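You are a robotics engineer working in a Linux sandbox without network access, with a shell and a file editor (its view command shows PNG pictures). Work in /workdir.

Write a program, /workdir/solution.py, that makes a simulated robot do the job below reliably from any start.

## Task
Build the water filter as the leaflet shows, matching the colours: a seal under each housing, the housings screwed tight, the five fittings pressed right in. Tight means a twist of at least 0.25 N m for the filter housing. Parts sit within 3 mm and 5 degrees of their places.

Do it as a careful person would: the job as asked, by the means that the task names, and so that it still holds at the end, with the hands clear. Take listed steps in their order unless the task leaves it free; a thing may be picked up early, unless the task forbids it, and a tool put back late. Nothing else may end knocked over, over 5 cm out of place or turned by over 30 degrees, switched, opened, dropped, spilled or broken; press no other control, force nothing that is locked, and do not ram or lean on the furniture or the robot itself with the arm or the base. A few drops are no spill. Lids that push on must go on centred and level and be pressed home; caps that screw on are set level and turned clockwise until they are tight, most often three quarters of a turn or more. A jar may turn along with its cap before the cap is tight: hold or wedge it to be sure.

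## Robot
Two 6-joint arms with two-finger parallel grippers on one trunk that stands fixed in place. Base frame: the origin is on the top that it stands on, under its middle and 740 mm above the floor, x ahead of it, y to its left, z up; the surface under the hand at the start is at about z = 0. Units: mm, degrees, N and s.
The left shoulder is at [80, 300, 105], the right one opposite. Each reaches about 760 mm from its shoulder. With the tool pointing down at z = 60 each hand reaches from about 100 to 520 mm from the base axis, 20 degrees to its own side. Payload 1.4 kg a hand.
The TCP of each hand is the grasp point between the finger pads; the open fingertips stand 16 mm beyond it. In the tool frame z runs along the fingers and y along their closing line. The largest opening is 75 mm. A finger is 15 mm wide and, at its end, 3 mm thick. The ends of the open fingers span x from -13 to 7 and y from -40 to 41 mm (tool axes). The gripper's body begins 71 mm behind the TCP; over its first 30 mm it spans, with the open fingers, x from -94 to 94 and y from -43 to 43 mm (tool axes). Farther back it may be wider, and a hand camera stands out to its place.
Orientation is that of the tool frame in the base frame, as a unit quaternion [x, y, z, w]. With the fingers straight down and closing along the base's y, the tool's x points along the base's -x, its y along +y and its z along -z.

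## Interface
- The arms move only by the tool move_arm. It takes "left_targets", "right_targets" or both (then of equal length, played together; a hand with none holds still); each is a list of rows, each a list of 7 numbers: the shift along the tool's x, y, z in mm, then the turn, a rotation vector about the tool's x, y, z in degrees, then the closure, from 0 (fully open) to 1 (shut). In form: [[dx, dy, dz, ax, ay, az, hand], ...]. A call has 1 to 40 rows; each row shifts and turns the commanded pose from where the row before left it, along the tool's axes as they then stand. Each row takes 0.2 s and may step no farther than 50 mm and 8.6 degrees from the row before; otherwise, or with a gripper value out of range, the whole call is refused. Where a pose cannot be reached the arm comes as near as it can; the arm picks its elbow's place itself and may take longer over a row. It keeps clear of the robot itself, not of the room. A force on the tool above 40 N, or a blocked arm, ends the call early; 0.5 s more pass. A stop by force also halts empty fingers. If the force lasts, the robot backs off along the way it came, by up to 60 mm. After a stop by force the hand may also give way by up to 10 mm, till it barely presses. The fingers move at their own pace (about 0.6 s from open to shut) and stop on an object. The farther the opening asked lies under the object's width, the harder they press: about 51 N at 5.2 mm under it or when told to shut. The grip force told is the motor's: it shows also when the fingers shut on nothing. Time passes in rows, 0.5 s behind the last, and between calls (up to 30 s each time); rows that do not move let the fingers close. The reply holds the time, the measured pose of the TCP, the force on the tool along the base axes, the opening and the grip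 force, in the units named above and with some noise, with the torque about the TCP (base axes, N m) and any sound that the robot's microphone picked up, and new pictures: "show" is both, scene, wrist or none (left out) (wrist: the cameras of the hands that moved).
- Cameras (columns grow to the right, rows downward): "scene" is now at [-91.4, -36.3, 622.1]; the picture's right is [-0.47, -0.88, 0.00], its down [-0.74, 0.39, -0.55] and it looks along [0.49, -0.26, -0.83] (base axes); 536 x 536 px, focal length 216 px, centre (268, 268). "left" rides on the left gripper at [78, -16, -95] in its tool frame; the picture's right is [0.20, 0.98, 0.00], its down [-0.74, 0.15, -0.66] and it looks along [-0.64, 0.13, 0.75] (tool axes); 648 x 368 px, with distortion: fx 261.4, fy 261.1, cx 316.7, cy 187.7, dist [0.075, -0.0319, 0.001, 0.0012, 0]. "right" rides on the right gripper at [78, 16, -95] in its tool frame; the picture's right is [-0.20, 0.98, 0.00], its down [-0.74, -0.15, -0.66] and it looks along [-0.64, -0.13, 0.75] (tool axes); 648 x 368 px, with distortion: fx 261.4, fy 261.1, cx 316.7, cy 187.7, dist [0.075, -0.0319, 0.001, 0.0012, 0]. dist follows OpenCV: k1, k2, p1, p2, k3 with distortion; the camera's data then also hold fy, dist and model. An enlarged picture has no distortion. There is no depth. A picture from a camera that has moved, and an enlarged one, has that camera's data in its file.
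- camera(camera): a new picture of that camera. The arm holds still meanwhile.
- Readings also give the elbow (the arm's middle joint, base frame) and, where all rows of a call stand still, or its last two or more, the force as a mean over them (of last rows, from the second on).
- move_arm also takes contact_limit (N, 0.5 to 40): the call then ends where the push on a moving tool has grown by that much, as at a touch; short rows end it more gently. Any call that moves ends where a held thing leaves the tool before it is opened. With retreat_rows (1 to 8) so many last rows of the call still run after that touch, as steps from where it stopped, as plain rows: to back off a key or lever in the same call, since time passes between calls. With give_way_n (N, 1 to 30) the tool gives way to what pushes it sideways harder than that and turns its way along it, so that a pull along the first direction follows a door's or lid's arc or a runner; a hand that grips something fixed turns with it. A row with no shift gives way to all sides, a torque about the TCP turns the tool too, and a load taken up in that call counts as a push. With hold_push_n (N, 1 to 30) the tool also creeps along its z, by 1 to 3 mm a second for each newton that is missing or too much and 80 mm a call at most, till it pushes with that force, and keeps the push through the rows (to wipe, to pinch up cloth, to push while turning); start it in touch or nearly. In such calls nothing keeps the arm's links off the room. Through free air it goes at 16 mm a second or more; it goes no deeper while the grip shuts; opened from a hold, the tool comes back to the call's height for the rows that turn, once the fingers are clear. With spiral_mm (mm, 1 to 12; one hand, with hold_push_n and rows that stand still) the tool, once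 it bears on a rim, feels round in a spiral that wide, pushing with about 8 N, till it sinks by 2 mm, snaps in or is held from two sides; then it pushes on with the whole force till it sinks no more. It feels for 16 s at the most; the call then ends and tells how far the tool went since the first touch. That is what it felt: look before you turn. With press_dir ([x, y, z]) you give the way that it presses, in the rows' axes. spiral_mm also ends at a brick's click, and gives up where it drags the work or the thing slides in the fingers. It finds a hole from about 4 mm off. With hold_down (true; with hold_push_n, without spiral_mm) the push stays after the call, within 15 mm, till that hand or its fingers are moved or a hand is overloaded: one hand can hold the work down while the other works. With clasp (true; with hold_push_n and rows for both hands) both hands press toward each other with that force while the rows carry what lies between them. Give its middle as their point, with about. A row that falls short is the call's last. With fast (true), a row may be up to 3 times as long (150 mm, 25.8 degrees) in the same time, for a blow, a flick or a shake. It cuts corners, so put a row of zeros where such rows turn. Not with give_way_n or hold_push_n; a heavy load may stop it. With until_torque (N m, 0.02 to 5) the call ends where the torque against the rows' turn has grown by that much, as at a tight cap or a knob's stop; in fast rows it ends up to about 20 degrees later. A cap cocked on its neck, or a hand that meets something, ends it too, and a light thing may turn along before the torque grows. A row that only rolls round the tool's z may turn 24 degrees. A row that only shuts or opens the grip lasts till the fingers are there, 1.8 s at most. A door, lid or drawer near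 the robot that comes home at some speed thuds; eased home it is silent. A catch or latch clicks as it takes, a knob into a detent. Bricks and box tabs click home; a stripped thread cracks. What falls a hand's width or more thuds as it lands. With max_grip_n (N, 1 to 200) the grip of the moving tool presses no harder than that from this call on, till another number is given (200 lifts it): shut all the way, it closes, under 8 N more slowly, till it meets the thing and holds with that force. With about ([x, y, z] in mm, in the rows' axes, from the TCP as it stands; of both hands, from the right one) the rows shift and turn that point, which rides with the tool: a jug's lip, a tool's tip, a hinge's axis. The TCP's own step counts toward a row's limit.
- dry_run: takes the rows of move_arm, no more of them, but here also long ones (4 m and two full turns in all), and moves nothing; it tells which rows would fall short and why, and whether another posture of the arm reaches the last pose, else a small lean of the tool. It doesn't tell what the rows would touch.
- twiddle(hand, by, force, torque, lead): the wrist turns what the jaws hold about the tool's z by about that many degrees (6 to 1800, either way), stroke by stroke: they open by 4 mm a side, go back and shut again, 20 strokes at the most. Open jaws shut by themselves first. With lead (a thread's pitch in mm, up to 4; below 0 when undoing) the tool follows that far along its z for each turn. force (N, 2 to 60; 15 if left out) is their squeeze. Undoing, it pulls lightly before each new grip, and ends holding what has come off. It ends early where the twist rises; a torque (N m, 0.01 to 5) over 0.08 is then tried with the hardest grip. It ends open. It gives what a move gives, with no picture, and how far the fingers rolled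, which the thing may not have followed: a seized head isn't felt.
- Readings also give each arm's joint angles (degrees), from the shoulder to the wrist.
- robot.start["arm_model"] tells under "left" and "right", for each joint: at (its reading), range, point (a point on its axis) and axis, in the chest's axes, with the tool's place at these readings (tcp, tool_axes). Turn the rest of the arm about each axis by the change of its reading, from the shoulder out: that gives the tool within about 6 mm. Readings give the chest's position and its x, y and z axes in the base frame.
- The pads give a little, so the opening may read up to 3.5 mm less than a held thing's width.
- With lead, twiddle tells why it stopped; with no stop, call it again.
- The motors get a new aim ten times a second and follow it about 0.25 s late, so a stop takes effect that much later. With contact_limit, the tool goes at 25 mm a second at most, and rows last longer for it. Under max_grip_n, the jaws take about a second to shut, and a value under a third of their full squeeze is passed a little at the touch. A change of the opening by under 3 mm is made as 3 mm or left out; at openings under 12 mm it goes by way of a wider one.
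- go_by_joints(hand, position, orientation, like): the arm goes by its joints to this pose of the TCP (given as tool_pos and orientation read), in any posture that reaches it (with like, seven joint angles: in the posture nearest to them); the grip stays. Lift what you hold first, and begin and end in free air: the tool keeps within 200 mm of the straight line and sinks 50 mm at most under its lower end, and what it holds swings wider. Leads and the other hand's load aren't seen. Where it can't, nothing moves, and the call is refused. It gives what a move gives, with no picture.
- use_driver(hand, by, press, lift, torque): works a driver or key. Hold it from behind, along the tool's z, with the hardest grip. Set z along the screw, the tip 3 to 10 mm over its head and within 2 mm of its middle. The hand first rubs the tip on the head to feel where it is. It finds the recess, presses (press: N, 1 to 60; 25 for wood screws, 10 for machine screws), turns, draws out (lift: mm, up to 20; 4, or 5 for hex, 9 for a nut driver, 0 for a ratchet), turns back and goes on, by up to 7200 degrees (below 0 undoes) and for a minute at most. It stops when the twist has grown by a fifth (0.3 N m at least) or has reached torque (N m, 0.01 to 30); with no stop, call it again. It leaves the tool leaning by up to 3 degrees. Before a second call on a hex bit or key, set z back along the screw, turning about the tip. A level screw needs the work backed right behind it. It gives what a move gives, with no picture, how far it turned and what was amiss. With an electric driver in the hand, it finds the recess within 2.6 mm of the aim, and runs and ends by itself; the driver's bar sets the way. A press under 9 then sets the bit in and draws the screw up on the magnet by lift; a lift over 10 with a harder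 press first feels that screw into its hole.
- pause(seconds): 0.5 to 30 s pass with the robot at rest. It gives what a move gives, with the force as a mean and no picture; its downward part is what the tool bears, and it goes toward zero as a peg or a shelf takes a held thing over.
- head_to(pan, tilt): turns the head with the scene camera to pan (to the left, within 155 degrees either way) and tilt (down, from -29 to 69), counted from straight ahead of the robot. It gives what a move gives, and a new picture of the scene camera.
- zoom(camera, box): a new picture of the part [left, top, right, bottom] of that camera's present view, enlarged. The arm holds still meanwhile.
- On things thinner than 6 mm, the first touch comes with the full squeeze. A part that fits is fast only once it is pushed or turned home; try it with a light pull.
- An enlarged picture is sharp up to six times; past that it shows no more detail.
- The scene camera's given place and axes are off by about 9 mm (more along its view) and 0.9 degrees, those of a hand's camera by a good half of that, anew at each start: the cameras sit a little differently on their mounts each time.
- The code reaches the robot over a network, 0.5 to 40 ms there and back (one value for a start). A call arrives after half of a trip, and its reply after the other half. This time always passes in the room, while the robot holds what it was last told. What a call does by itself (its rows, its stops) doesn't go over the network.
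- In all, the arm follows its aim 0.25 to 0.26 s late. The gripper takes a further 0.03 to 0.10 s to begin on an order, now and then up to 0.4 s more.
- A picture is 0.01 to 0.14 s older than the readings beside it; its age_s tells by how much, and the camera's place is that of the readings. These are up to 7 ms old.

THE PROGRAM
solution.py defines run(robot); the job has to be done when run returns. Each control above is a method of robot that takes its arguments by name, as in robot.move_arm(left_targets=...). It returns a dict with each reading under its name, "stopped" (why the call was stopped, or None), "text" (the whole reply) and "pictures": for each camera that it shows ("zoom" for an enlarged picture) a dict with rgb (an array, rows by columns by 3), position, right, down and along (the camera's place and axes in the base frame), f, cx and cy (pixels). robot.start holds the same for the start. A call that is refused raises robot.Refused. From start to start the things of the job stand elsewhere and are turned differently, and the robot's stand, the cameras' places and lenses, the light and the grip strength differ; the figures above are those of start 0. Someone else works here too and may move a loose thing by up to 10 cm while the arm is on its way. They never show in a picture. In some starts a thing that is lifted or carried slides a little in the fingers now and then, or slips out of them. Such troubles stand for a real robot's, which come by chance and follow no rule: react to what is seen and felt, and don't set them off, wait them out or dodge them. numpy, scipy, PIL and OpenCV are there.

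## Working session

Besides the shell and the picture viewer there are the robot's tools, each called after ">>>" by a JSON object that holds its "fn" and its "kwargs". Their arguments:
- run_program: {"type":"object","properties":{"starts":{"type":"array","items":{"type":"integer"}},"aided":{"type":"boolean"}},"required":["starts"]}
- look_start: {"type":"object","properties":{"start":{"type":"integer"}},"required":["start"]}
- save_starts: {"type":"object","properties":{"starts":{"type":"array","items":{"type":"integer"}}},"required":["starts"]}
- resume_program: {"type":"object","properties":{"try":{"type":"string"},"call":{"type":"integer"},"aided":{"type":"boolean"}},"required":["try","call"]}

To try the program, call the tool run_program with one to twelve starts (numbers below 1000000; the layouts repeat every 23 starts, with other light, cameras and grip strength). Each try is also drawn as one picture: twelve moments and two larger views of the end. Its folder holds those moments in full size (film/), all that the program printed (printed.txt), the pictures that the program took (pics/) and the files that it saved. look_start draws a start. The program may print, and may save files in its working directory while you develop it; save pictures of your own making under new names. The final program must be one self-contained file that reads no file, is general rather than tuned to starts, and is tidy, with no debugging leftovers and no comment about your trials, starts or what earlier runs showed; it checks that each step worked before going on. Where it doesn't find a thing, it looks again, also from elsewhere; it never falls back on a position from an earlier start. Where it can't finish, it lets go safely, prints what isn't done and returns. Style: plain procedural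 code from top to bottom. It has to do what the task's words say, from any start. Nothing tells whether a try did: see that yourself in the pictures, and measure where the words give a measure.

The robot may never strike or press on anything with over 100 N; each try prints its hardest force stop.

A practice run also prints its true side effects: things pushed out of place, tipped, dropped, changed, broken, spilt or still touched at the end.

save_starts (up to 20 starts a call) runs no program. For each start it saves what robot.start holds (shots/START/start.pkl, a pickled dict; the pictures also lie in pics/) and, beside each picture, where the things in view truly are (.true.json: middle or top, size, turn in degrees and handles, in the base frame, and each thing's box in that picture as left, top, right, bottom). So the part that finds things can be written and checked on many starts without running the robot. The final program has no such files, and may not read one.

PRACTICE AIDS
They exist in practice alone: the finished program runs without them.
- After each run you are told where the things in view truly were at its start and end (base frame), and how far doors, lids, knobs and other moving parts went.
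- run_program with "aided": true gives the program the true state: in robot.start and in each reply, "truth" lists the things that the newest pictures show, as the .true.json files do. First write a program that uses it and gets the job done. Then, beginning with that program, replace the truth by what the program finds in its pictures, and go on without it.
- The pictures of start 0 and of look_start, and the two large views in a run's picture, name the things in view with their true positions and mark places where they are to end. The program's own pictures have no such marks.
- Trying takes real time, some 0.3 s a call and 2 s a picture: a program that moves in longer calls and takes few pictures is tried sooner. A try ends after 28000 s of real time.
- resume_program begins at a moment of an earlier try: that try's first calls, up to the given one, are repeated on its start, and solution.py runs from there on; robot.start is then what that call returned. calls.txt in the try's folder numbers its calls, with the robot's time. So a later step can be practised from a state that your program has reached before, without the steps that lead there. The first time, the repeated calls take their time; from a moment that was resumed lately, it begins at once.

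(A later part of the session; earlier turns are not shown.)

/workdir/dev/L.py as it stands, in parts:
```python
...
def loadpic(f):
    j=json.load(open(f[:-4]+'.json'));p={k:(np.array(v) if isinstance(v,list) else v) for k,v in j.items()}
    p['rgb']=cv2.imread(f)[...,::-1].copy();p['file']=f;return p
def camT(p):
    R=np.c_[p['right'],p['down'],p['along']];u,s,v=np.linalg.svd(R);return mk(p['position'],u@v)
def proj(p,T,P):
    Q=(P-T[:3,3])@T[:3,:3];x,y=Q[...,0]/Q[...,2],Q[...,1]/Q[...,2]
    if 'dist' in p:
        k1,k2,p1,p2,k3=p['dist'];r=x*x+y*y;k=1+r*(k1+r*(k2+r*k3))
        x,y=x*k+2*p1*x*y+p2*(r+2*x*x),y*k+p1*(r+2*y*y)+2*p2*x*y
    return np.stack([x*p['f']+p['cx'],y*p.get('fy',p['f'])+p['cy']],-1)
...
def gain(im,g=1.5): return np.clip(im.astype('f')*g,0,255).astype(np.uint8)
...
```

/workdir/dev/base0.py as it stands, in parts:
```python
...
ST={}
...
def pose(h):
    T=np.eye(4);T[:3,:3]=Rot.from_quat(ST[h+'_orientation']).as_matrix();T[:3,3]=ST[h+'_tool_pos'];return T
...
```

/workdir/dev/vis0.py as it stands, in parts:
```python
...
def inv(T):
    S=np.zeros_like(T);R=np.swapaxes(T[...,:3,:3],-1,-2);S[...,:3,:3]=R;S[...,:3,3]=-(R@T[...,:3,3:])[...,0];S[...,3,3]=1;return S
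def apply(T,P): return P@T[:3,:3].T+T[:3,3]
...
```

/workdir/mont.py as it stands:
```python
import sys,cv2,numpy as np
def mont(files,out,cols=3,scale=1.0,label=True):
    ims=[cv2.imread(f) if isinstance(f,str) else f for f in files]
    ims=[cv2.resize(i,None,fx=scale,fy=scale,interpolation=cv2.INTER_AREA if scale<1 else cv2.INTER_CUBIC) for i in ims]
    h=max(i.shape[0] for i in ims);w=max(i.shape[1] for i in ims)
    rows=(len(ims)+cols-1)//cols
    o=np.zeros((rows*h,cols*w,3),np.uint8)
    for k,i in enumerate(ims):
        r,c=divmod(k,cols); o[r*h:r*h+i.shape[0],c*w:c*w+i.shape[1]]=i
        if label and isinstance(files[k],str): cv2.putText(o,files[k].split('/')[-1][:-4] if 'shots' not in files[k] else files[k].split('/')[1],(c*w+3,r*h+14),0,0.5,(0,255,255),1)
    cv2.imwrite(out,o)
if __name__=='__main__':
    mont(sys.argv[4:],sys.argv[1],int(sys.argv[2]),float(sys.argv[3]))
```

```bash
cd /workdir; ls; ls dev runs; cat dev/base0.py; cat dev/kin0.py
```

```text
dev
mont.py
pics
runs
shots
solution.py
start0
tab.py
dev:
L.py
armfit.py
ba.py
base0.py
fitbase.py
k0.py
kin0.py
vis0.py

runs:
002_start1
004_start1
005_start1
006_start1
007_start1
import numpy as np, cv2, json, pickle, time, os
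from scipy.spatial.transform import Rotation as Rot
LOG=[]
ST={}
def call(robot,name,**kw):
    t=time.time()
    r=getattr(robot,name)(**kw)
    q={k:v for k,v in r.items() if k!='pictures'}
    q['pictures']={c:{k:v for k,v in p.items() if k!='rgb'} for c,p in r.get('pictures',{}).items()}
    LOG.append((name,kw,q,time.time()-t))
    for k,v in r.items():
        if k.startswith(('left','right')): ST[k]=v
    return r
def dump():
    pickle.dump(LOG,open('log.pkl','wb'))
def pose(h):
    T=np.eye(4);T[:3,:3]=Rot.from_quat(ST[h+'_orientation']).as_matrix();T[:3,3]=ST[h+'_tool_pos'];return T
def mk(p,R):
    T=np.eye(4);T[:3,:3]=R;T[:3,3]=p;return T
DOWN=np.diag([-1.,1,-1])
def rv(*a): return Rot.from_rotvec(np.radians(a)).as_matrix()
def rows_to(A,B,g,mm=30,dg=7):
    d=B[:3,3]-A[:3,3];w=Rot.from_matrix(A[:3,:3].T@B[:3,:3]).as_rotvec()
    n=max(1,int(np.ceil(max(np.linalg.norm(d)/mm,np.degrees(np.linalg.norm(w))/dg))))
    rows=[]
    for i in range(n):
        R=A[:3,:3]@Rot.from_rotvec(w*i/n).as_matrix()
        rows.append([*map(float,R.T@d/n),*map(float,np.degrees(w/n)),g])
    return rows
def err(A,B):
    return np.round(B[:3,3]-A[:3,3],1),np.round(np.degrees(Rot.from_matrix(B[:3,:3]@A[:3,:3].T).as_rotvec()),2)
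def rotv(v):
    return Rot.from_rotvec(v).as_matrix()
def axis_rot(k,a):
    a=np.asarray(a,float);T=np.zeros(a.shape+(4,4));c,s=np.cos(a),np.sin(a);i,j=(k+1)%3,(k+2)%3
    T[...,k,k]=1;T[...,3,3]=1;T[...,i,i]=c;T[...,j,j]=c;T[...,i,j]=-s;T[...,j,i]=s
    return T
def shift(*p):
    T=np.eye(4);T[:3,3]=p;return T
SIDE={'right':1,'left':-1}
AX=[2,1,1,1,2,0]
LINK=[None,shift(20,0,105),shift(0,0,264),shift(245,0,60),shift(74,0,0),shift(0,0,0)]
TOOL=np.array([[0,0,1,166.3],[0,1,0,0],[-1,0,0,-44],[0,0,0,1.]])
def frames(h,q):
    q=np.asarray(q,float);T=shift(60,-300*SIDE[h],0);out=[]
    for i in range(6):
        if i: T=T@LINK[i]
        T=T@axis_rot(AX[i],q[...,i]);out.append(T)
    return out+[T@TOOL]
def fk(h,q): return frames(h,q)[-1]
def joints(h,r):
    s=SIDE[h];return np.radians([s*r[0],r[1],r[3]-90,r[4],-s*(r[5]-90),s*r[6]])
def limits(h):
    return np.radians([[-148,-88,-88,-88,-88,-118] if h=='right' else [-173,-88,-88,-88,-88,-118],[173,118,85,88,88,118] if h=='right' else [148,118,85,88,88,118]])
def ik(h,T):
    x,z=T[...,:3,0],T[...,:3,2]
    W=T[...,:3,3]-166.3*z-44*x-[60,-300*SIDE[h],105]
    q1=np.arctan2(W[...,1],W[...,0]);c,s=np.cos(q1),np.sin(q1)
    zr,zn=z[...,0]*c+z[...,1]*s,-z[...,0]*s+z[...,1]*c
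    q5=np.arcsin(np.clip(zn,-1,1));pit=np.arctan2(-z[...,2],zr)
    r=np.hypot(W[...,0],W[...,1])-20-74*np.cos(pit);u=W[...,2]+74*np.sin(pit)
    d=np.hypot(r,u);L=np.hypot(245,60)
    ca=(264**2+d*d-L*L)/(2*264*d);cb=(264**2+L*L-d*d)/(2*264*L)
    q2=np.arctan2(r,u)-np.arccos(np.clip(ca,-1,1))
    q3=np.pi/2-np.arccos(np.clip(cb,-1,1))+np.arctan2(60,245)
    q4=(pit-q2-q3+np.pi)%(2*np.pi)-np.pi
    up=np.stack([np.sin(pit)*c,np.sin(pit)*s,np.cos(pit)],-1)
    q6=np.arctan2((T[...,:3,1]*up).sum(-1),-(x*up).sum(-1))
    q=np.stack([q1,q2,q3,q4,q5,q6],-1)
    lo,hi=limits(h)
    room=np.minimum(q-lo,hi-q).min(-1)
    return q,np.where(abs(ca)>1,-1,room)
def jrows(h,C,qs,g):
    rows=[]
    for q in qs:
        B=fk(h,q);D=np.linalg.inv(C)@B;C=B
        rows.append([*map(float,D[:3,3]),*map(float,np.degrees(Rot.from_matrix(D[:3,:3]).as_rotvec())),g])
    return rows,C
def jpath(h,a,b,mm=35,dg=7):
    for n in range(1,200):
        qs=a+(b-a)*np.linspace(0,1,n+1)[:,None];T=fk(h,qs)
        if np.linalg.norm(np.diff(T[:,:3,3],axis=0),axis=1).max()<mm and np.degrees(Rot.from_matrix(T[1:,:3,:3]@T[:-1,:3,:3].transpose(0,2,1)).magnitude()).max()<dg: return qs[1:]
```

```bash
cd /workdir; cat dev/vis0.py; cat dev/ba.py; cat dev/L.py; cat dev/fitbase.py
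```

```text
def unit(v): return v/np.maximum(np.linalg.norm(v,axis=-1,keepdims=True),1e-12)
def inv(T):
    S=np.zeros_like(T);R=np.swapaxes(T[...,:3,:3],-1,-2);S[...,:3,:3]=R;S[...,:3,3]=-(R@T[...,:3,3:])[...,0];S[...,3,3]=1;return S
def apply(T,P): return P@T[:3,:3].T+T[:3,3]
def twist(v): return mk(v[:3],rotv(v[3:]))
def untwist(T): return np.r_[T[:3,3],Rot.from_matrix(T[:3,:3]).as_rotvec()]
def lathe(profile,colour,T=np.eye(4),n=32):
    a=np.arange(n+1)*2*np.pi/n;p=np.array(profile,float)
    V=np.stack([p[:,:1]*np.cos(a),p[:,:1]*np.sin(a),p[:,1:]+0*a],-1)
    F=np.stack([V[:-1,:-1],V[:-1,1:],V[1:,1:],V[1:,:-1]],2).reshape(-1,4,3)
    return apply(T,F),[colour]*len(F)
def block(lo,hi,colour):
    F,c=lathe([(0,0),(1,0),(1,1),(0,1)],colour,axis_rot(2,np.pi/4),4)
    F[...,:2]=F[...,:2]/2**.5+.5
    return F*(np.array(hi)-lo)+lo,c
def mesh(*pieces):
    F=np.concatenate([p[0] for p in pieces]);col=np.array(sum([p[1] for p in pieces],[]))
    N=unit(np.cross(F[:,2]-F[:,0],F[:,3]-F[:,1]))
    key=np.round(F*50+.123).astype(int);seen={};E=[]
    for i in range(len(F)):
        for k in range(4):
            a,b=key[i,k].tobytes(),key[i,(k+1)%4].tobytes()
            if a==b: continue
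            if (b,a) in seen: E.append((i,k,seen.pop((b,a))))
            else: seen[a,b]=i
    i,k,j=np.array(E).T
    return dict(F=F,N=N,col=col,i=i,j=j,k=k,A=F[i,k],B=F[i,(k+1)%4],sharp=((N[i]*N[j]).sum(1)<.75)|(col[i]!=col[j]))
def hidden(Q,F,gap=.4):
    """Which of the points Q lie behind the faces F (camera frame)."""
    N=np.cross(F[:,2]-F[:,0],F[:,3]-F[:,1]);d=(N*F[:,0]).sum(1);F,N,d=F[d<0],N[d<0],d[d<0]
    q=(Q*(1-gap/np.linalg.norm(Q,axis=1,keepdims=True)))
    hit=q@N.T<d
    for k in range(4): hit&=q@np.cross(F[:,k],F[:,(k+1)%4]).T<=0
    return hit.any(1)
def pinhole(p):
    q=dict(p)
    if 'dist' in p:
        K=np.array([[p['f'],0,p['cx']-.5],[0,p['fy'],p['cy']-.5],[0,0,1]]);K2=K.copy();K2[1,1]=p['f']
        mx,my=cv2.initUndistortRectifyMap(K,np.array(p['dist'],float),None,K2,p['rgb'].shape[1::-1],cv2.CV_32FC1)
        q['rgb']=cv2.remap(p['rgb'],mx,my,cv2.INTER_CUBIC,borderMode=cv2.BORDER_REPLICATE);del q['dist'],q['fy']
    q['c']=np.array([p['cx']-.5,p['cy']-.5]);q['T']=camT(p)
    q['img']=cv2.GaussianBlur(q['rgb'].astype('f'),(0,0),.7)
    return q
def pix(p,Q): return Q[...,:2]/Q[...,2:]*p['f']+p['c']
def contour(m,T,p,step=4,others=()):
    c=inv(T)[:3,3];f=((c-m['F'][:,0])*m['N']).sum(1)>0;fi,fj=f[m['i']],f[m['j']]
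    e=np.nonzero(((fi!=fj)|(fi&m['sharp']))&(m['col'][m['i']]!='plain'))[0]
    A,B=apply(T,m['A'][e]),apply(T,m['B'][e]);ok=(A[:,2]>15)&(B[:,2]>15);e,A,B=e[ok],A[ok],B[ok]
    L=np.minimum(np.linalg.norm(pix(p,A)-pix(p,B),axis=1),2000);S=np.cumsum(L)
    if not len(S): S=np.zeros(1)
    s=np.arange(step/2,S[-1],step);k=np.searchsorted(S,s);t=1-(S[k]-s)/L[k];e=e[k]
    Q=A[k]+t[:,None]*(B[k]-A[k]);uv=pix(p,Q);d=unit(pix(p,B[k])-pix(p,A[k]))
    n=np.stack([-d[:,1],d[:,0]],1)*np.where(fi[e],1,-1)[:,None]
    ok=((uv>4)&(uv<np.array(p['rgb'].shape[1::-1])-5)).all(1)
    ok[ok]=~hidden(Q[ok],np.concatenate([apply(T,m['F']),*others]))
    return dict(P=apply(inv(T),Q[ok]),n=n[ok],e=e[ok],t=t[ok],rim=(fi!=fj)[e][ok],col=np.where(fi,m['col'][m['i']],m['col'][m['j']])[e][ok])
def across(img,uv,n,s):
    X=(uv[:,None]+n[:,None]*s[:,None]).astype('f');t=(n[:,None,::-1]*[1,-1]).astype('f')
    return sum(cv2.remap(img,X+k*t,None,cv2.INTER_LINEAR,borderMode=cv2.BORDER_REPLICATE) for k in(-1,0,1))/3
def edges(p,uv,n,R):
    h=max(.5,R/16);s=np.arange(-R-2*h,R+2.1*h,h);v=across(p['img'],uv,n,s)
    g=np.linalg.norm(v[:,2:]-v[:,:-2],axis=2)/(2*h);s=s[1:-1]
    peak=(g[:,1:-1]>=g[:,:-2])&(g[:,1:-1]>g[:,2:])
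    k=(np.sqrt(g[:,1:-1])*peak*np.exp(-(s[1:-1]/R)**2)).argmax(1)+1;r=np.arange(len(k))
    a,b,c=g[r,k-1],g[r,k],g[r,k+1]
    return s[k]+h*np.clip(.5*(a-c)/np.minimum(a-2*b+c,-1e-6),-1,1),np.clip((b-1.5)/8,0,1)*peak[r,k-1]
def jac(p,T,P,n):
    Q=apply(T,P);g=np.c_[n,-(n*Q[:,:2]).sum(1)/Q[:,2]]*p['f']/Q[:,2:]@T[:3,:3]
    return np.c_[g,np.cross(P,g)]
def track(m,T,p,radii,others=(),step=4):
    for R in radii:
        c=contour(m,T,p,step,others);P,n=c['P'],c['n']
        if len(P)<10: return T,None
        uv=pix(p,apply(T,P));o,w=edges(p,uv,n,R);d=(uv*n).sum(1)+o
        for it in range(5):
            r=d-(pix(p,apply(T,P))*n).sum(1);J=jac(p,T,P,n);W=w/(1+(r/max(.4,R/5))**2)**2
            T=T@twist(np.linalg.solve((J.T*W)@J+np.diag([.05]*3+[300]*3),(J.T*W)@r))
    c.update(d=d,w=w,r=r,W=W);return T,c
def draw(p,m,T,c=None,z=2,g=1.4):
    im=cv2.resize(gain(p['rgb'][...,::-1],g),None,fx=z,fy=z,interpolation=cv2.INTER_CUBIC)
    if c is None: c=contour(m,T,p,2)
    for k,u in enumerate((pix(p,apply(T,c['P']))+.5)*z-.5):
        cv2.circle(im,tuple(np.round(u).astype(int)),1 if z>1 else 0,(0,255,255) if 'W' not in c or c['W'][k]>.15 else (255,0,255),-1)
    return im
def bundle(build,D,views,free,radii,prior=.3,others=None,verbose=True):
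    """views: list of [pic,T]; refines dims D and the poses."""
    for R in radii:
        m=build(D);dm=[build({**D,k:D[k]+.01}) for k in free]
        K=len(free);S=np.eye(K)*prior;b=np.zeros(K);keep=[]
        for v in views:
            p,T=v[:2];ot=v[2] if len(v)>2 else ()
            Rz=R*(v[3] if len(v)>3 else 1)
            T,c=track(m,T,p,[Rz],ot);v[1]=T
            if c is None: continue
            J=jac(p,T,c['P'],c['n']);e,t=c['e'],c['t'][:,None]
            def pts(x): return x['F'][m['i'][e],m['k'][e]]*(1-t)+x['F'][m['i'][e],(m['k'][e]+1)%4]*t
            P0=pts(m);Jd=np.stack([(J[:,:3]*(pts(x)-P0)).sum(1)/.01 for x in dm],1)
            W=c['w']/(1+(c['r']/max(.5,Rz/2.5))**2)**2/(v[3]**2 if len(v)>3 else 1)
            A=(J.T*W)@J+np.diag([.05]*3+[300]*3)*1e-2;Bm=(J.T*W)@Jd;Ai=np.linalg.inv(A);ga=(J.T*W)@c['r']
            S+=(Jd.T*W)@Jd-Bm.T@Ai@Bm;b+=(Jd.T*W)@c['r']-Bm.T@Ai@ga;keep.append((v,Ai,Bm,ga,c))
        x=np.linalg.solve(S,b)
        for v,Ai,Bm,ga,c in keep: v[1]=v[1]@twist(Ai@(ga-Bm@x))
        for k,d in zip(free,x): D[k]+=d
        if verbose: print(R,round(np.mean([np.median(abs(c['r'])) for *_,c in keep]),2),round(np.mean([c['W'].mean() for *_,c in keep]),2),' '.join('%s=%.2f'%(k,D[k]) for k in free))
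    return D
import sys;sys.path.insert(0,'/workdir')
exec(open('/workdir/dev/base0.py').read());exec(open('/workdir/dev/kin0.py').read())
import glob
from mont import mont
np.set_printoptions(precision=2,suppress=True,linewidth=200)
def loadpic(f):
    j=json.load(open(f[:-4]+'.json'));p={k:(np.array(v) if isinstance(v,list) else v) for k,v in j.items()}
    p['rgb']=cv2.imread(f)[...,::-1].copy();p['file']=f;return p
def camT(p):
    R=np.c_[p['right'],p['down'],p['along']];u,s,v=np.linalg.svd(R);return mk(p['position'],u@v)
def proj(p,T,P):
    Q=(P-T[:3,3])@T[:3,:3];x,y=Q[...,0]/Q[...,2],Q[...,1]/Q[...,2]
    if 'dist' in p:
        k1,k2,p1,p2,k3=p['dist'];r=x*x+y*y;k=1+r*(k1+r*(k2+r*k3))
        x,y=x*k+2*p1*x*y+p2*(r+2*x*x),y*k+p1*(r+2*y*y)+2*p2*x*y
    return np.stack([x*p['f']+p['cx'],y*p.get('fy',p['f'])+p['cy']],-1)
def ortho(p,T,x0,x1,y0,y1,z,s):
    X,Y=np.meshgrid(np.arange(x1,x0,-1/s),np.arange(y1,y0,-1/s),indexing='ij')
    uv=proj(p,T,np.stack([X,Y,0*X+z],-1)).astype('f')
    return cv2.remap(p['rgb'][...,::-1],uv[...,0],uv[...,1],cv2.INTER_CUBIC)
def gain(im,g=1.5): return np.clip(im.astype('f')*g,0,255).astype(np.uint8)
exec(open('/workdir/dev/vis0.py').read())
exec(open('/workdir/dev/ba.py').read())
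exec(open('dev/L.py').read())
D=dict(top=26,ny=32,nr=22.5,ni=19.5,nh=44,pitch=87,sy=-42,sr=11.5,sh=42,sp=55,pr=5,ph=53,h0=5.5,h1=5,h2=6.3,h3=4,h4=8,hx=135,hy=68)
def base(D):
    g=type('g',(),D);t=g.top
    P=[block([-g.hx,-g.hy,0],[g.hx,g.hy,t],'plain')]
    for k,c in enumerate(['yellow','black','orange']):
        S=shift((k-1)*g.pitch,g.ny,0)
        P+=[lathe([(g.ni,t),(g.nr,t),(g.nr,g.nh),(g.ni,g.nh),(g.ni,t)],c,S),lathe([(0,t),(g.pr,t),(g.pr,g.ph-3),(g.pr-2,g.ph),(0,g.ph)],c,S,16)]
    for k,c in enumerate(['blue','black','red','green','chrome']):
        r=D['h%d'%k];P+=[lathe([(r,t),(g.sr,t),(g.sr,g.sh),(r,g.sh),(r,t)],c,shift((k-2)*g.sp,g.sy,0))]
    return mesh(*P)
B=mk([293,-115,0],rv(0,0,-90))
if __name__=='__main__':
    m=base(D);ims=[]
    for f in ['006_zoom','007_zoom','009_right','014_right','039_right','051_right']:
        p=pinhole(loadpic(f'runs/006_start1/pics/{f}.png'));T=inv(p['T'])@B
        ims.append(draw(p,m,T,z=1));t=time.time();T,c=track(m,T,p,[30,20,12,8,5,3,2]);print(time.time()-t,err(p['T'],B@inv(T)))
        ims.append(draw(p,m,T,c,z=1))
    mont(ims,'/tmp/a.png',4,.8)
```

```bash
cd /workdir; cat dev/armfit.py; cat solution.py | sed -n '/^def run/,$p'; python3 - <<'E'
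import pickle
L=pickle.load(open('runs/007_start1/log.pkl','rb'))
for i,(n,kw,r,t) in enumerate(L):
    if n=='move_arm' and i>28: print(i,n,{k:(len(v) if isinstance(v,list) else v) for k,v in kw.items()},r['text'][:900].replace('\n',' | '),'\n')
E
```

```text
__name__='x'
exec(open('dev/fitbase.py').read())
from scipy.optimize import least_squares
D,V=pickle.load(open('/tmp/bv2.pkl','rb'));m=base(D)
L=pickle.load(open('runs/006_start1/log.pkl','rb'))
MASS=[(1,1.5,[0,0,130]),(2,1.0,[120,0,50]),(3,.45,[50,0,30]),(4,.4,[20,0,0]),(5,.7,[80,0,-20])]
def grav(h,q):
    F=frames(h,q);t=np.zeros(6)
    for k,ms,c in MASS:
        P=apply(F[k],np.array(c,float))
        for i in range(k+1): t[i]+=np.cross(P-F[i][:3,3],[0,0,-9.81e-3*ms])@F[i][:3,AX[i]]
    return t
for h in ['right']:
  O=[]
  for p,T in V:
    if h not in p['file']: continue
    k=[i for i,l in enumerate(L) if h in l[2].get('pictures',{}) and np.allclose(l[2]['pictures'][h]['position'],p['position'])][0]
    ST.update(L[k][2]);Tt=pose(h);E=inv(Tt)@p['T']
    ST.update(L[k-1][2]);q0=ik(h,pose(h))[0]
    T,c=track(m,T,p,[2,1.5]);J=jac(p,T,c['P'],c['n']);H=(J.T*c['W'])@J/.5**2/4
    O.append([p,T,E,q0,np.linalg.cholesky(H).T])
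  E=np.mean([o[2] for o in O],0);E[:3,:3]=Rot.from_matrix(E[:3,:3]).as_matrix();print(np.round(E,4))
  for o in O:
    q=ik(h,o[0]['T']@inv(E))[0];o+=[q,grav(h,q),np.sign(q-o[3])]
  def pred(x,o):
    q,t,s=o[5:8]
    return fk(h,q+x[12:18]+x[18:24]*t+x[24:30]*s+x[30:36]*np.tanh(t/.05)+x[36:42]*q)@E@twist(x[6:12])
  for name,use in [('none',[]),('off',[2]),('off+comp',[2,3]),('off+comp+dir',[2,3,4]),('off+comp+gsign',[2,3,5]),('off+comp+gain',[2,3,6]),('all',[2,3,4,5,6])]:
    sig=np.r_[[1,1,.3,.002,.002,.01],[4,4,4,.01,.01,.01],[.03]*6,[.005,.005,.005,.02,.05,.05],[.01]*12,[.02]*6]
    for k in range(2,7):
        if k not in use: sig[6*k:6*k+6]=1e-7
    def res(y):
        x=y*sig;Bx=B@twist(x[:6])
        return np.r_[np.concatenate([o[4]@untwist(inv(o[1])@inv(pred(x,o))@Bx) for o in O]),y]
    s=least_squares(res,np.zeros(42),loss='soft_l1');x=s.x*sig
    e=np.array([untwist(inv(pred(x,o)@inv(E))@B@twist(x[:6])@inv(o[1])@inv(E)) for o in O])
    print(name,round(s.cost,1),'tool err med',np.median(abs(e[:,:3]),0),np.degrees(np.median(abs(e[:,3:]),0)))
    print('  base',x[:3],np.degrees(x[3:6]),'eye',x[6:9],np.degrees(x[9:12]))
    for k in use: print('  ',k,np.degrees(x[6*k:6*k+6]))
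  print(np.c_[e[:,:3],np.degrees(e[:,3:]),[o[6] for o in O]])
def run(robot):
    ST.update(robot.start); LOG.append(('start',{},{k:v for k,v in robot.start.items() if k!='pictures'},0))
    rng=np.random.default_rng(0);h='right';sc=robot.start['pictures']['scene']
    C=pose(h);q=ik(h,C)[0]
    def go(b,g=0,**kw):
        nonlocal C,q
        qs=jpath(h,q,b)
        rows,C=jrows(h,C,qs,g);q=b;rows+=[[0]*6+[g]]*3
        for k in range(0,len(rows),40):
            r=call(robot,'move_arm',**{h+'_targets':rows[k:k+40]},**(kw if k+40>=len(rows) else {}))
        print(r['time_s'],r['stopped'],*err(C,pose(h)),np.round(np.degrees(q)),r['right_opening'],round(LOG[-1][3],2))
    go(ik(h,mk(C[:3,3]+[-10,0,100],rv(0,-30,0)@DOWN))[0])
    home=q.copy()
    b=np.radians(rng.uniform([-20,-40,-70,-60,-85,-115],[80,50,60,85,85,115],(400000,6)));b=b[safe(h,b)]
    T=fk(h,b);c=(T@[0,0,-50,1])[:,:3];d=c-sc['position'];dist=np.linalg.norm(d,axis=1);d/=dist[:,None]
    ok=(d@sc['along']>.8)&(dist>350)&(c[:,1]>-200)
    for k,s in [(0,1),(0,-1),(1,1),(1,-1),(2,-1)]:
        o=np.argsort(-(s*(T[:,:3,k]*d).sum(1)-2*~ok))
        for i in o[:300]:
            if safe(h,jpath(h,q,b[i])).all(): break
        print(k,s,s*T[i,:3,k]@d[i])
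        for g in (0,1):
            go(b[i],g,show='both')
            if g==0: zoomat(robot,sc,(pose(h)@[0,0,-90,1])[:3],150)
            zoomat(robot,sc,(pose(h)@[0,0,-40,1])[:3],80)
    go(home,0.5,show='wrist')
    call(robot,'zoom',camera='right',box=[180,80,450,234])
    go(np.radians([0,-60,-20,60,0,0]),show='both')
    for P in [(620,-350,10),(480,-400,10),(350,-400,10),(240,-350,70),(100,-400,0),(515,-120,20),(449,120,28),(281,70,28),(237,186,53),(80,-90,48),(500,0,0)]:
        zoomat(robot,sc,P,50)
    go(home)
    dump()
29 move_arm {'right_targets': 17, 'show': 'both'} time_s: 45.8 | left_tool_pos: [396.8, 294.3, 121.2] | left_orientation: [-0.001, 1.0, -0.007, -0.006] | left_ft_force: [0.4, -0.4, -0.2] | left_wrist_torque: [-0.01, 0.01, 0.02] | left_opening: 74.9 | left_grip_force: 0.1 | left_joint angles: [0.5, 25.1, 0.0, 74.8, 80.8, 89.2, 0.6] | left_elbow: [191.9, 298.9, 344.0] | right_tool_pos: [220.0, -300.5, 433.5] | right_orientation: [0.007, 0.776, 0.006, 0.631] | right_ft_force: [0.6, 0.8, 2.3] | right_wrist_torque: [0.11, 0.1, -0.08] | right_opening: 74.9 | right_grip_force: 0.2 | right_joint angles: [-14.1, -44.3, 0.0, 81.1, 65.4, 76.1, -1.9] | right_elbow: [-99.9, -260.0, 293.9] | right hand out of reach, approached as far as the arm can: row 9 (row 9: the arm can't take that pose from this posture; short by 9.0 mm and 2.0 degrees) | right joints allow a turn about the tool's z of: [0.0, 0.0] | chest position: [0.1, 0.0, 105.1] | chest axes: [[1.0, 0.0, 0.0], [0.0, 1.0, 0.0], [0 

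41 move_arm {'right_targets': 17} time_s: 50.0 | left_tool_pos: [396.8, 294.3, 121.2] | left_orientation: [-0.001, 1.0, -0.007, -0.006] | left_ft_force: [-0.1, 0.2, -0.2] | left_mean force: [0.18, 0.14, -0.04] | left_wrist_torque: [0.0, -0.01, -0.04] | left_opening: 74.9 | left_grip_force: 0.1 | left_joint angles: [0.5, 25.1, 0.0, 74.8, 80.8, 89.2, 0.6] | left_elbow: [191.9, 298.9, 344.0] | right_tool_pos: [259.3, -292.6, 66.8] | right_orientation: [-0.002, 1.0, 0.004, 0.004] | right_ft_force: [-0.6, 0.5, -0.1] | right_mean force: [-0.09, 0.14, 1.0] | right_wrist_torque: [-0.02, 0.01, -0.02] | right_opening: 74.9 | right_grip_force: 0.1 | right_joint angles: [1.4, -5.0, 0.0, 122.7, 61.9, 89.5, 1.2] | right_elbow: [57.0, -300.1, 368.1] | right joints allow a turn about the tool's z of: [120.0, -130.0] | chest position: [0.1, 0.0, 105.1] | chest axes: [[1.0, 0.0, 0.0], [0.0, 1.0, 0.0], [0.0, 0.0, 1.0]] | head pan, tilt: [-13.1, 58.1] 
```

```bash
cd /workdir; ls runs/007_start1/pics/*.png | xargs -n1 basename | tr '\n' ' '; cd runs/007_start1/pics; python3 /workdir/mont.py /tmp/a.png 4 0.7 003_zoom.png 004_zoom.png 008_zoom.png 009_zoom.png 013_zoom.png 014_zoom.png 018_zoom.png 019_zoom.png 023_zoom.png 024_zoom.png 006_zoom.png 016_zoom.png
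```

```text
000_left.png 000_right.png 000_scene.png 002_right.png 002_scene.png 003_zoom.png 004_zoom.png 005_right.png 005_scene.png 006_zoom.png 007_right.png 007_scene.png 008_zoom.png 009_zoom.png 010_right.png 010_scene.png 011_zoom.png 012_right.png 012_scene.png 013_zoom.png 014_zoom.png 015_right.png 015_scene.png 016_zoom.png 017_right.png 017_scene.png 018_zoom.png 019_zoom.png 020_right.png 020_scene.png 021_zoom.png 022_right.png 022_scene.png 023_zoom.png 024_zoom.png 025_right.png 025_scene.png 026_zoom.png 027_right.png 029_zoom.png 030_right.png 030_scene.png 031_zoom.png 032_zoom.png 033_zoom.png 034_zoom.png 035_zoom.png 036_zoom.png 037_zoom.png 038_zoom.png 039_zoom.png 040_zoom.png 041_zoom.png 
```

View /tmp/a.png

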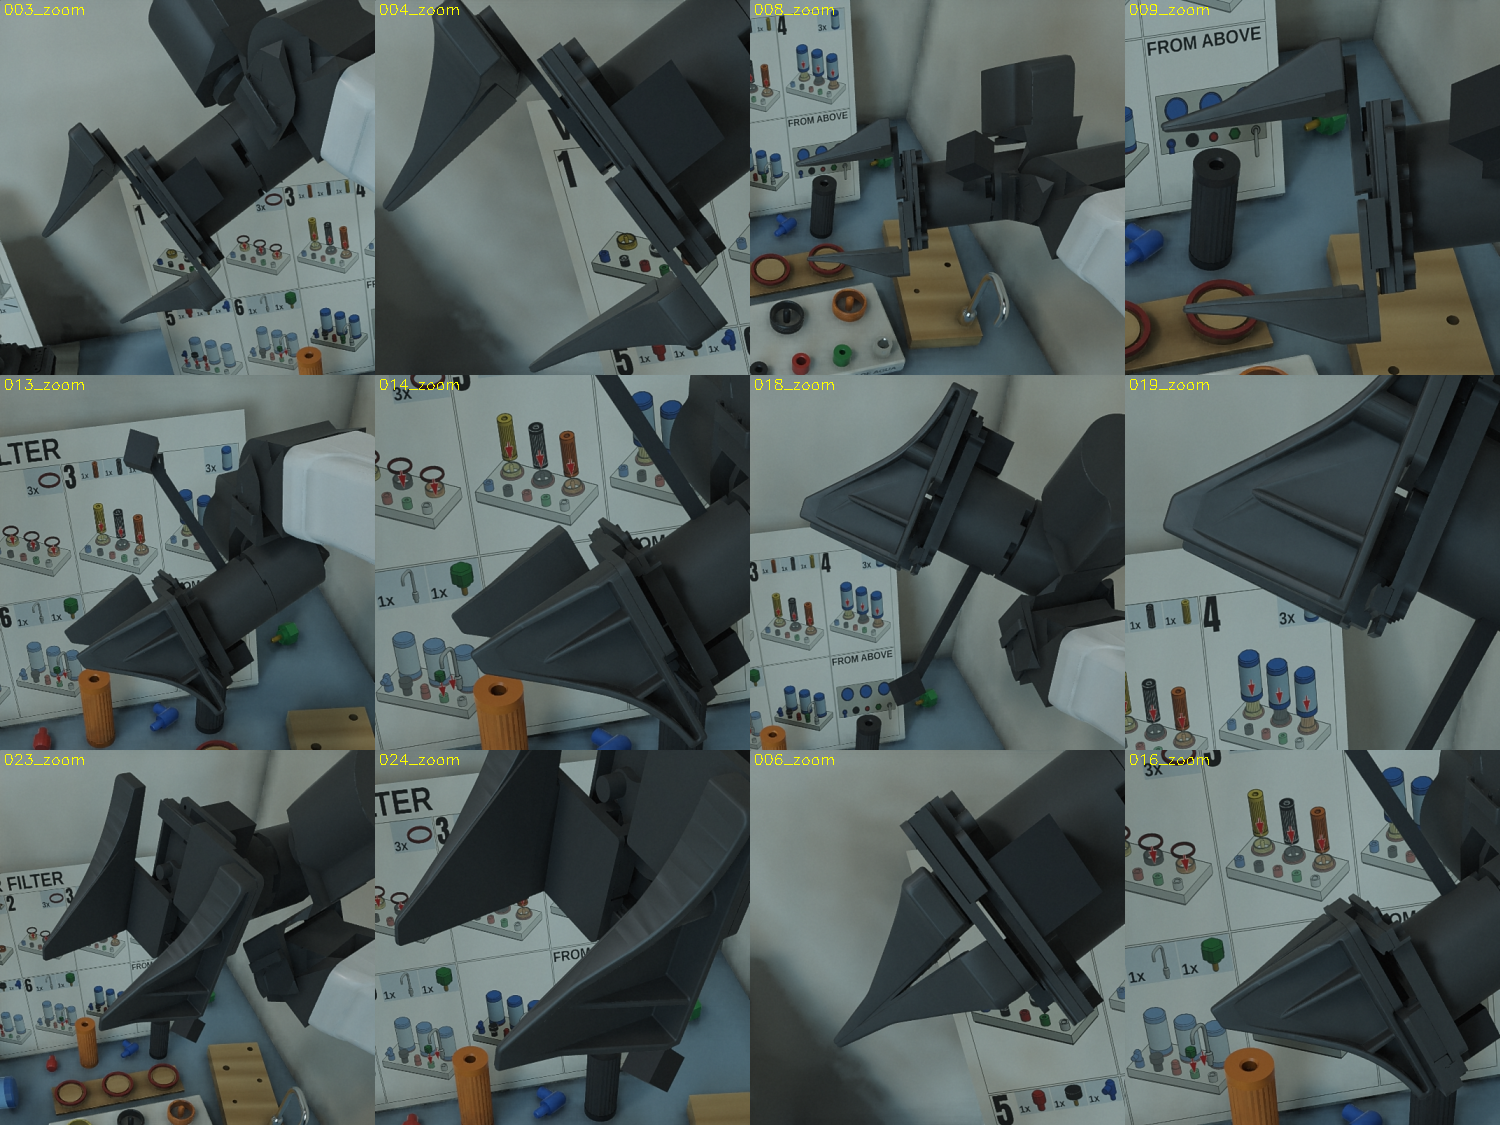

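```bash
cd /workdir; cat > /tmp/g.py <<'E'
exec(open('/workdir/dev/L.py').read())
L=pickle.load(open('runs/007_start1/log.pkl','rb'))
def toolpose(f):
    p=loadpic(f'runs/007_start1/pics/{f}.png')
    n=int(f[:3])
    ST.update(L[n-1][2]); return p,pose('right')
for i,l in enumerate(L[:8]): print(i,l[0])
def rect(f,a,b,c,val,ra,rb,s=3):
    p,T=toolpose(f)
    A,B=np.meshgrid(np.arange(*ra,1/s),np.arange(*rb,1/s))
    P=np.zeros(A.shape+(3,));P[...,a]=A;P[...,b]=B;P[...,c]=val
    uv=proj(p,camT(p),apply(T,P)).astype('f')
    im=gain(cv2.remap(p['rgb'][...,::-1],uv[...,0],uv[...,1],cv2.INTER_CUBIC),2)
    for x in range(-300,300,20):
        u=int((x-ra[0])*s);v=int((x-rb[0])*s)
        cv2.line(im,(u,0),(u,im.shape[0]),(0,255,255) if x==0 else (0,150,150),1);cv2.line(im,(0,v),(im.shape[1],v),(0,255,255) if x==0 else (0,150,150),1)
        cv2.putText(im,str(x),(u+2,12),0,.4,(0,0,255));cv2.putText(im,str(x),(2,v-2),0,.4,(0,0,255))
    print(f,apply(inv(T),p['position']))
    return im
if __name__=='__main__':
  ims=[rect('003_zoom',2,1,0,0,(-260,30),(-110,110),2.5),rect('008_zoom',2,1,0,0,(-260,30),(-110,110),2.5),rect('013_zoom',2,0,1,-38,(-260,30),(-110,110),2.5),rect('018_zoom',2,0,1,38,(-260,30),(-110,110),2.5)]
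  mont(ims,'/tmp/a.png',2,1)
E
python3 /tmp/g.py
```

```text
0 start
1 move_arm
2 move_arm
3 zoom
4 zoom
5 move_arm
6 zoom
7 move_arm
003_zoom [-515.03    0.1   -57.63]
008_zoom [461.63  -1.99 -46.27]
013_zoom [ 171.11 -561.9     2.22]
018_zoom [ 14.   513.04 -45.74]
```

View /tmp/a.png

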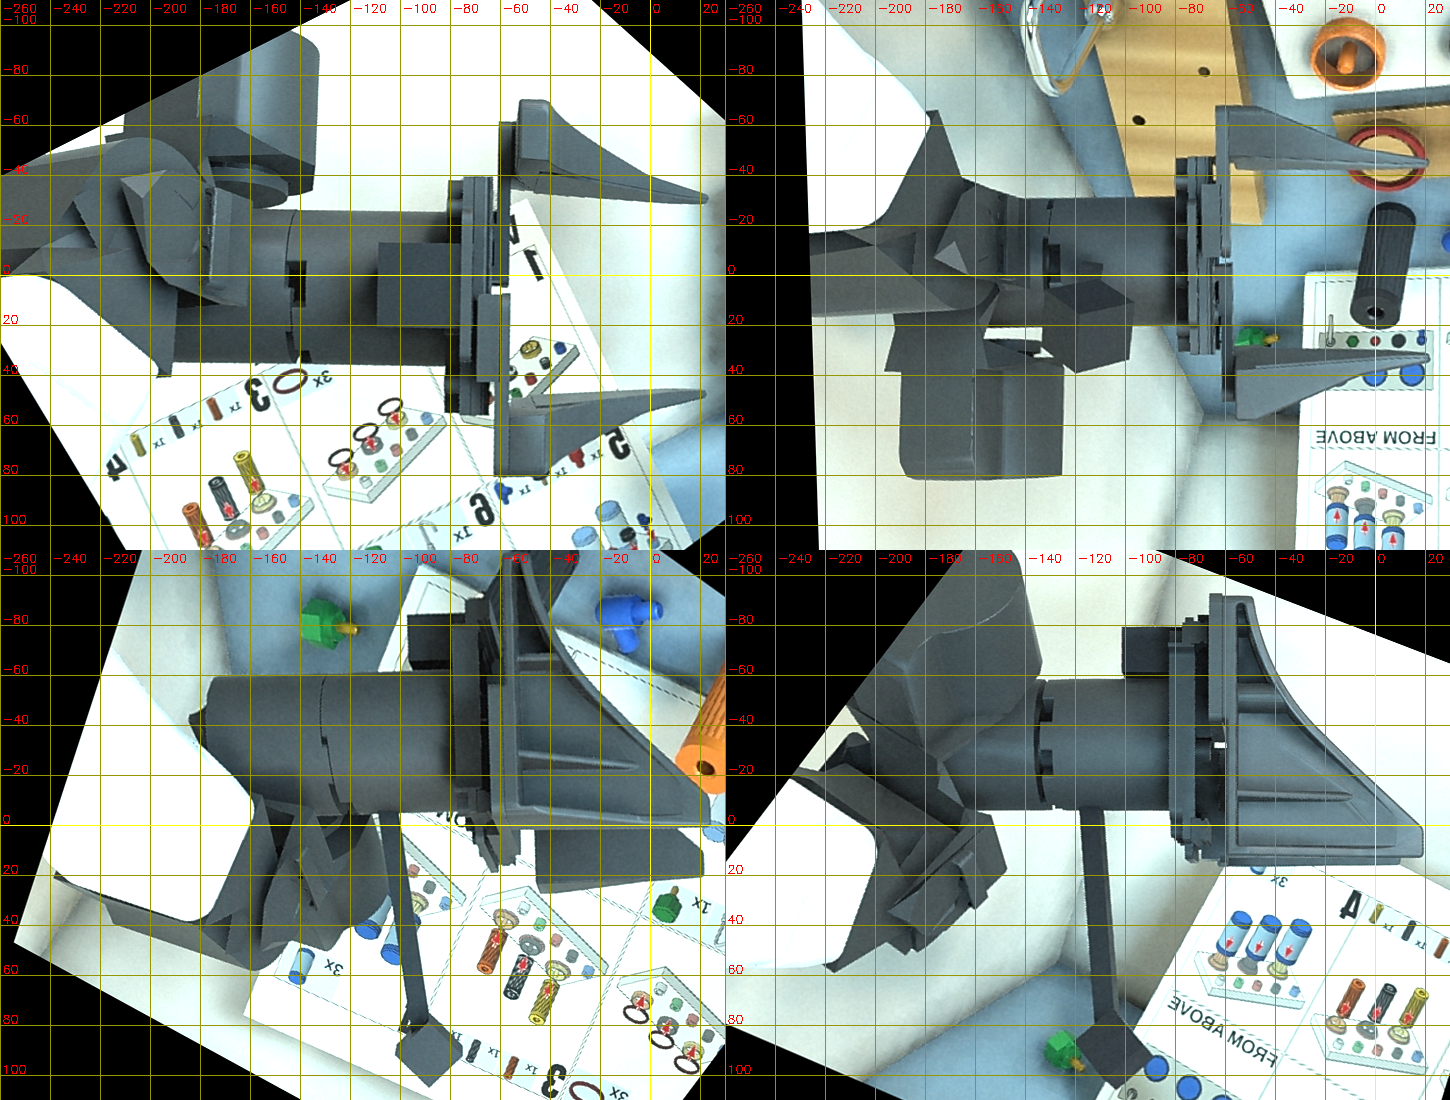

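```bash
cd /workdir/runs/007_start1/pics; python3 /workdir/mont.py /tmp/a.png 4 0.72 030_scene.png 031_zoom.png 032_zoom.png 033_zoom.png 034_zoom.png 035_zoom.png 036_zoom.png 037_zoom.png 038_zoom.png 039_zoom.png 040_zoom.png 041_zoom.png;  python3 /workdir/mont.py /tmp/b.png 2 1 002_right.png 005_right.png 027_right.png 029_zoom.png; cd /workdir; cat shots/1/pics/000_scene.true.json | head -c 2500
```

```text
{"time_s": 0.0, "things": [{"name": "filter base", "centre": [293.0, -115.0, 27.0], "size": [270.0, 136.0, 53.0], "yaw": -90.0, "tilt": 0, "foot_top_z": [0.0, 53.0], "box": [219, 237, 324, 299]}, {"name": "seal ring", "centre": [426.0, -28.0, 19.0], "size": [58.0, 58.0, 5.0], "yaw": 90.0, "tilt": 0, "foot_top_z": [16.0, 21.0], "box": [223, 228, 242, 244]}, {"name": "sediment cartridge", "centre": [80.0, -90.0, 48.0], "size": [36.0, 36.0, 95.0], "yaw": 79.0, "tilt": 0, "foot_top_z": [0.0, 95.0], "box": [274, 322, 292, 350]}, {"name": "seal ring", "centre": [426.0, -115.0, 19.0], "size": [58.0, 58.0, 5.0], "yaw": 90.0, "tilt": 0, "foot_top_z": [16.0, 21.0], "box": [251, 223, 269, 238]}, {"name": "carbon cartridge", "centre": [501.0, -214.0, 48.0], "size": [36.0, 36.0, 95.0], "yaw": 77.0, "tilt": 0, "foot_top_z": [0.0, 95.0], "box": [279, 186, 291, 216]}, {"name": "seal ring", "centre": [426.0, -202.0, 19.0], "size": [58.0, 58.0, 5.0], "yaw": 90.0, "tilt": 0, "foot_top_z": [16.0, 21.0], "box": [278, 219, 296, 233]}, {"name": "resin cartridge", "centre": [510.0, -76.0, 48.0], "size": [36.0, 36.0, 95.0], "yaw": 26.0, "tilt": 0, "foot_top_z": [0.0, 95.0], "box": [235, 191, 249, 222]}, {"name": "filter housing", "centre": [281.0, 70.0, 28.0], "size": [57.0, 57.0, 106.0], "yaw": 170.0, "tilt": 90, "foot_top_z": [0.0, 57.0], "box": [192, 259, 216, 303]}, {"name": "filter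 housing", "centre": [237.0, 186.0, 53.0], "size": [57.0, 57.0, 106.0], "yaw": 96.0, "tilt": 0, "foot_top_z": [0.0, 106.0], "box": [136, 281, 175, 320]}, {"name": "filter housing", "centre": [449.0, 120.0, 28.0], "size": [57.0, 57.0, 106.0], "yaw": -97.0, "tilt": 90, "foot_top_z": [0.0, 57.0], "box": [160, 226, 202, 248]}, {"name": "inlet elbow", "centre": [519.0, -154.0, 8.0], "size": [18.0, 33.0, 41.0], "yaw": 31.0, "tilt": 90, "foot_top_z": [-2.0, 19.0], "box": [262, 205, 273, 215]}, {"name": "drain bung", "centre": [514.0, -5.0, 11.0], "size": [21.0, 21.0, 32.0], "yaw": -12.0, "tilt": 90, "foot_top_z": [0.0, 21.0], "box": [218, 214, 225, 224]}, {"name": "tap knob", "centre": [623.0, -351.0, 15.0], "size": [30.0, 30.0, 38.0], "yaw": 110.0, "tilt": 90, "foot_top_z": [0.0, 30.0], "box": [307, 174, 318, 182]}, {"name": "swan spout", "centre": [242.0, -347.0, 75.0], "size": [20.0, 75.0, 136.0], "yaw": -99.0, "tilt": 3, "foot_top_z": [6.0, 145.0], "box": [348, 232, 373, 258]}, {"name": "pilot nozzle", "centre": [398.0, 300.0, 38.0], "size": [15.0, 15.0, 60.0], "yaw": 90.0, "tilt": 0, "foot_top_z": [8.
```

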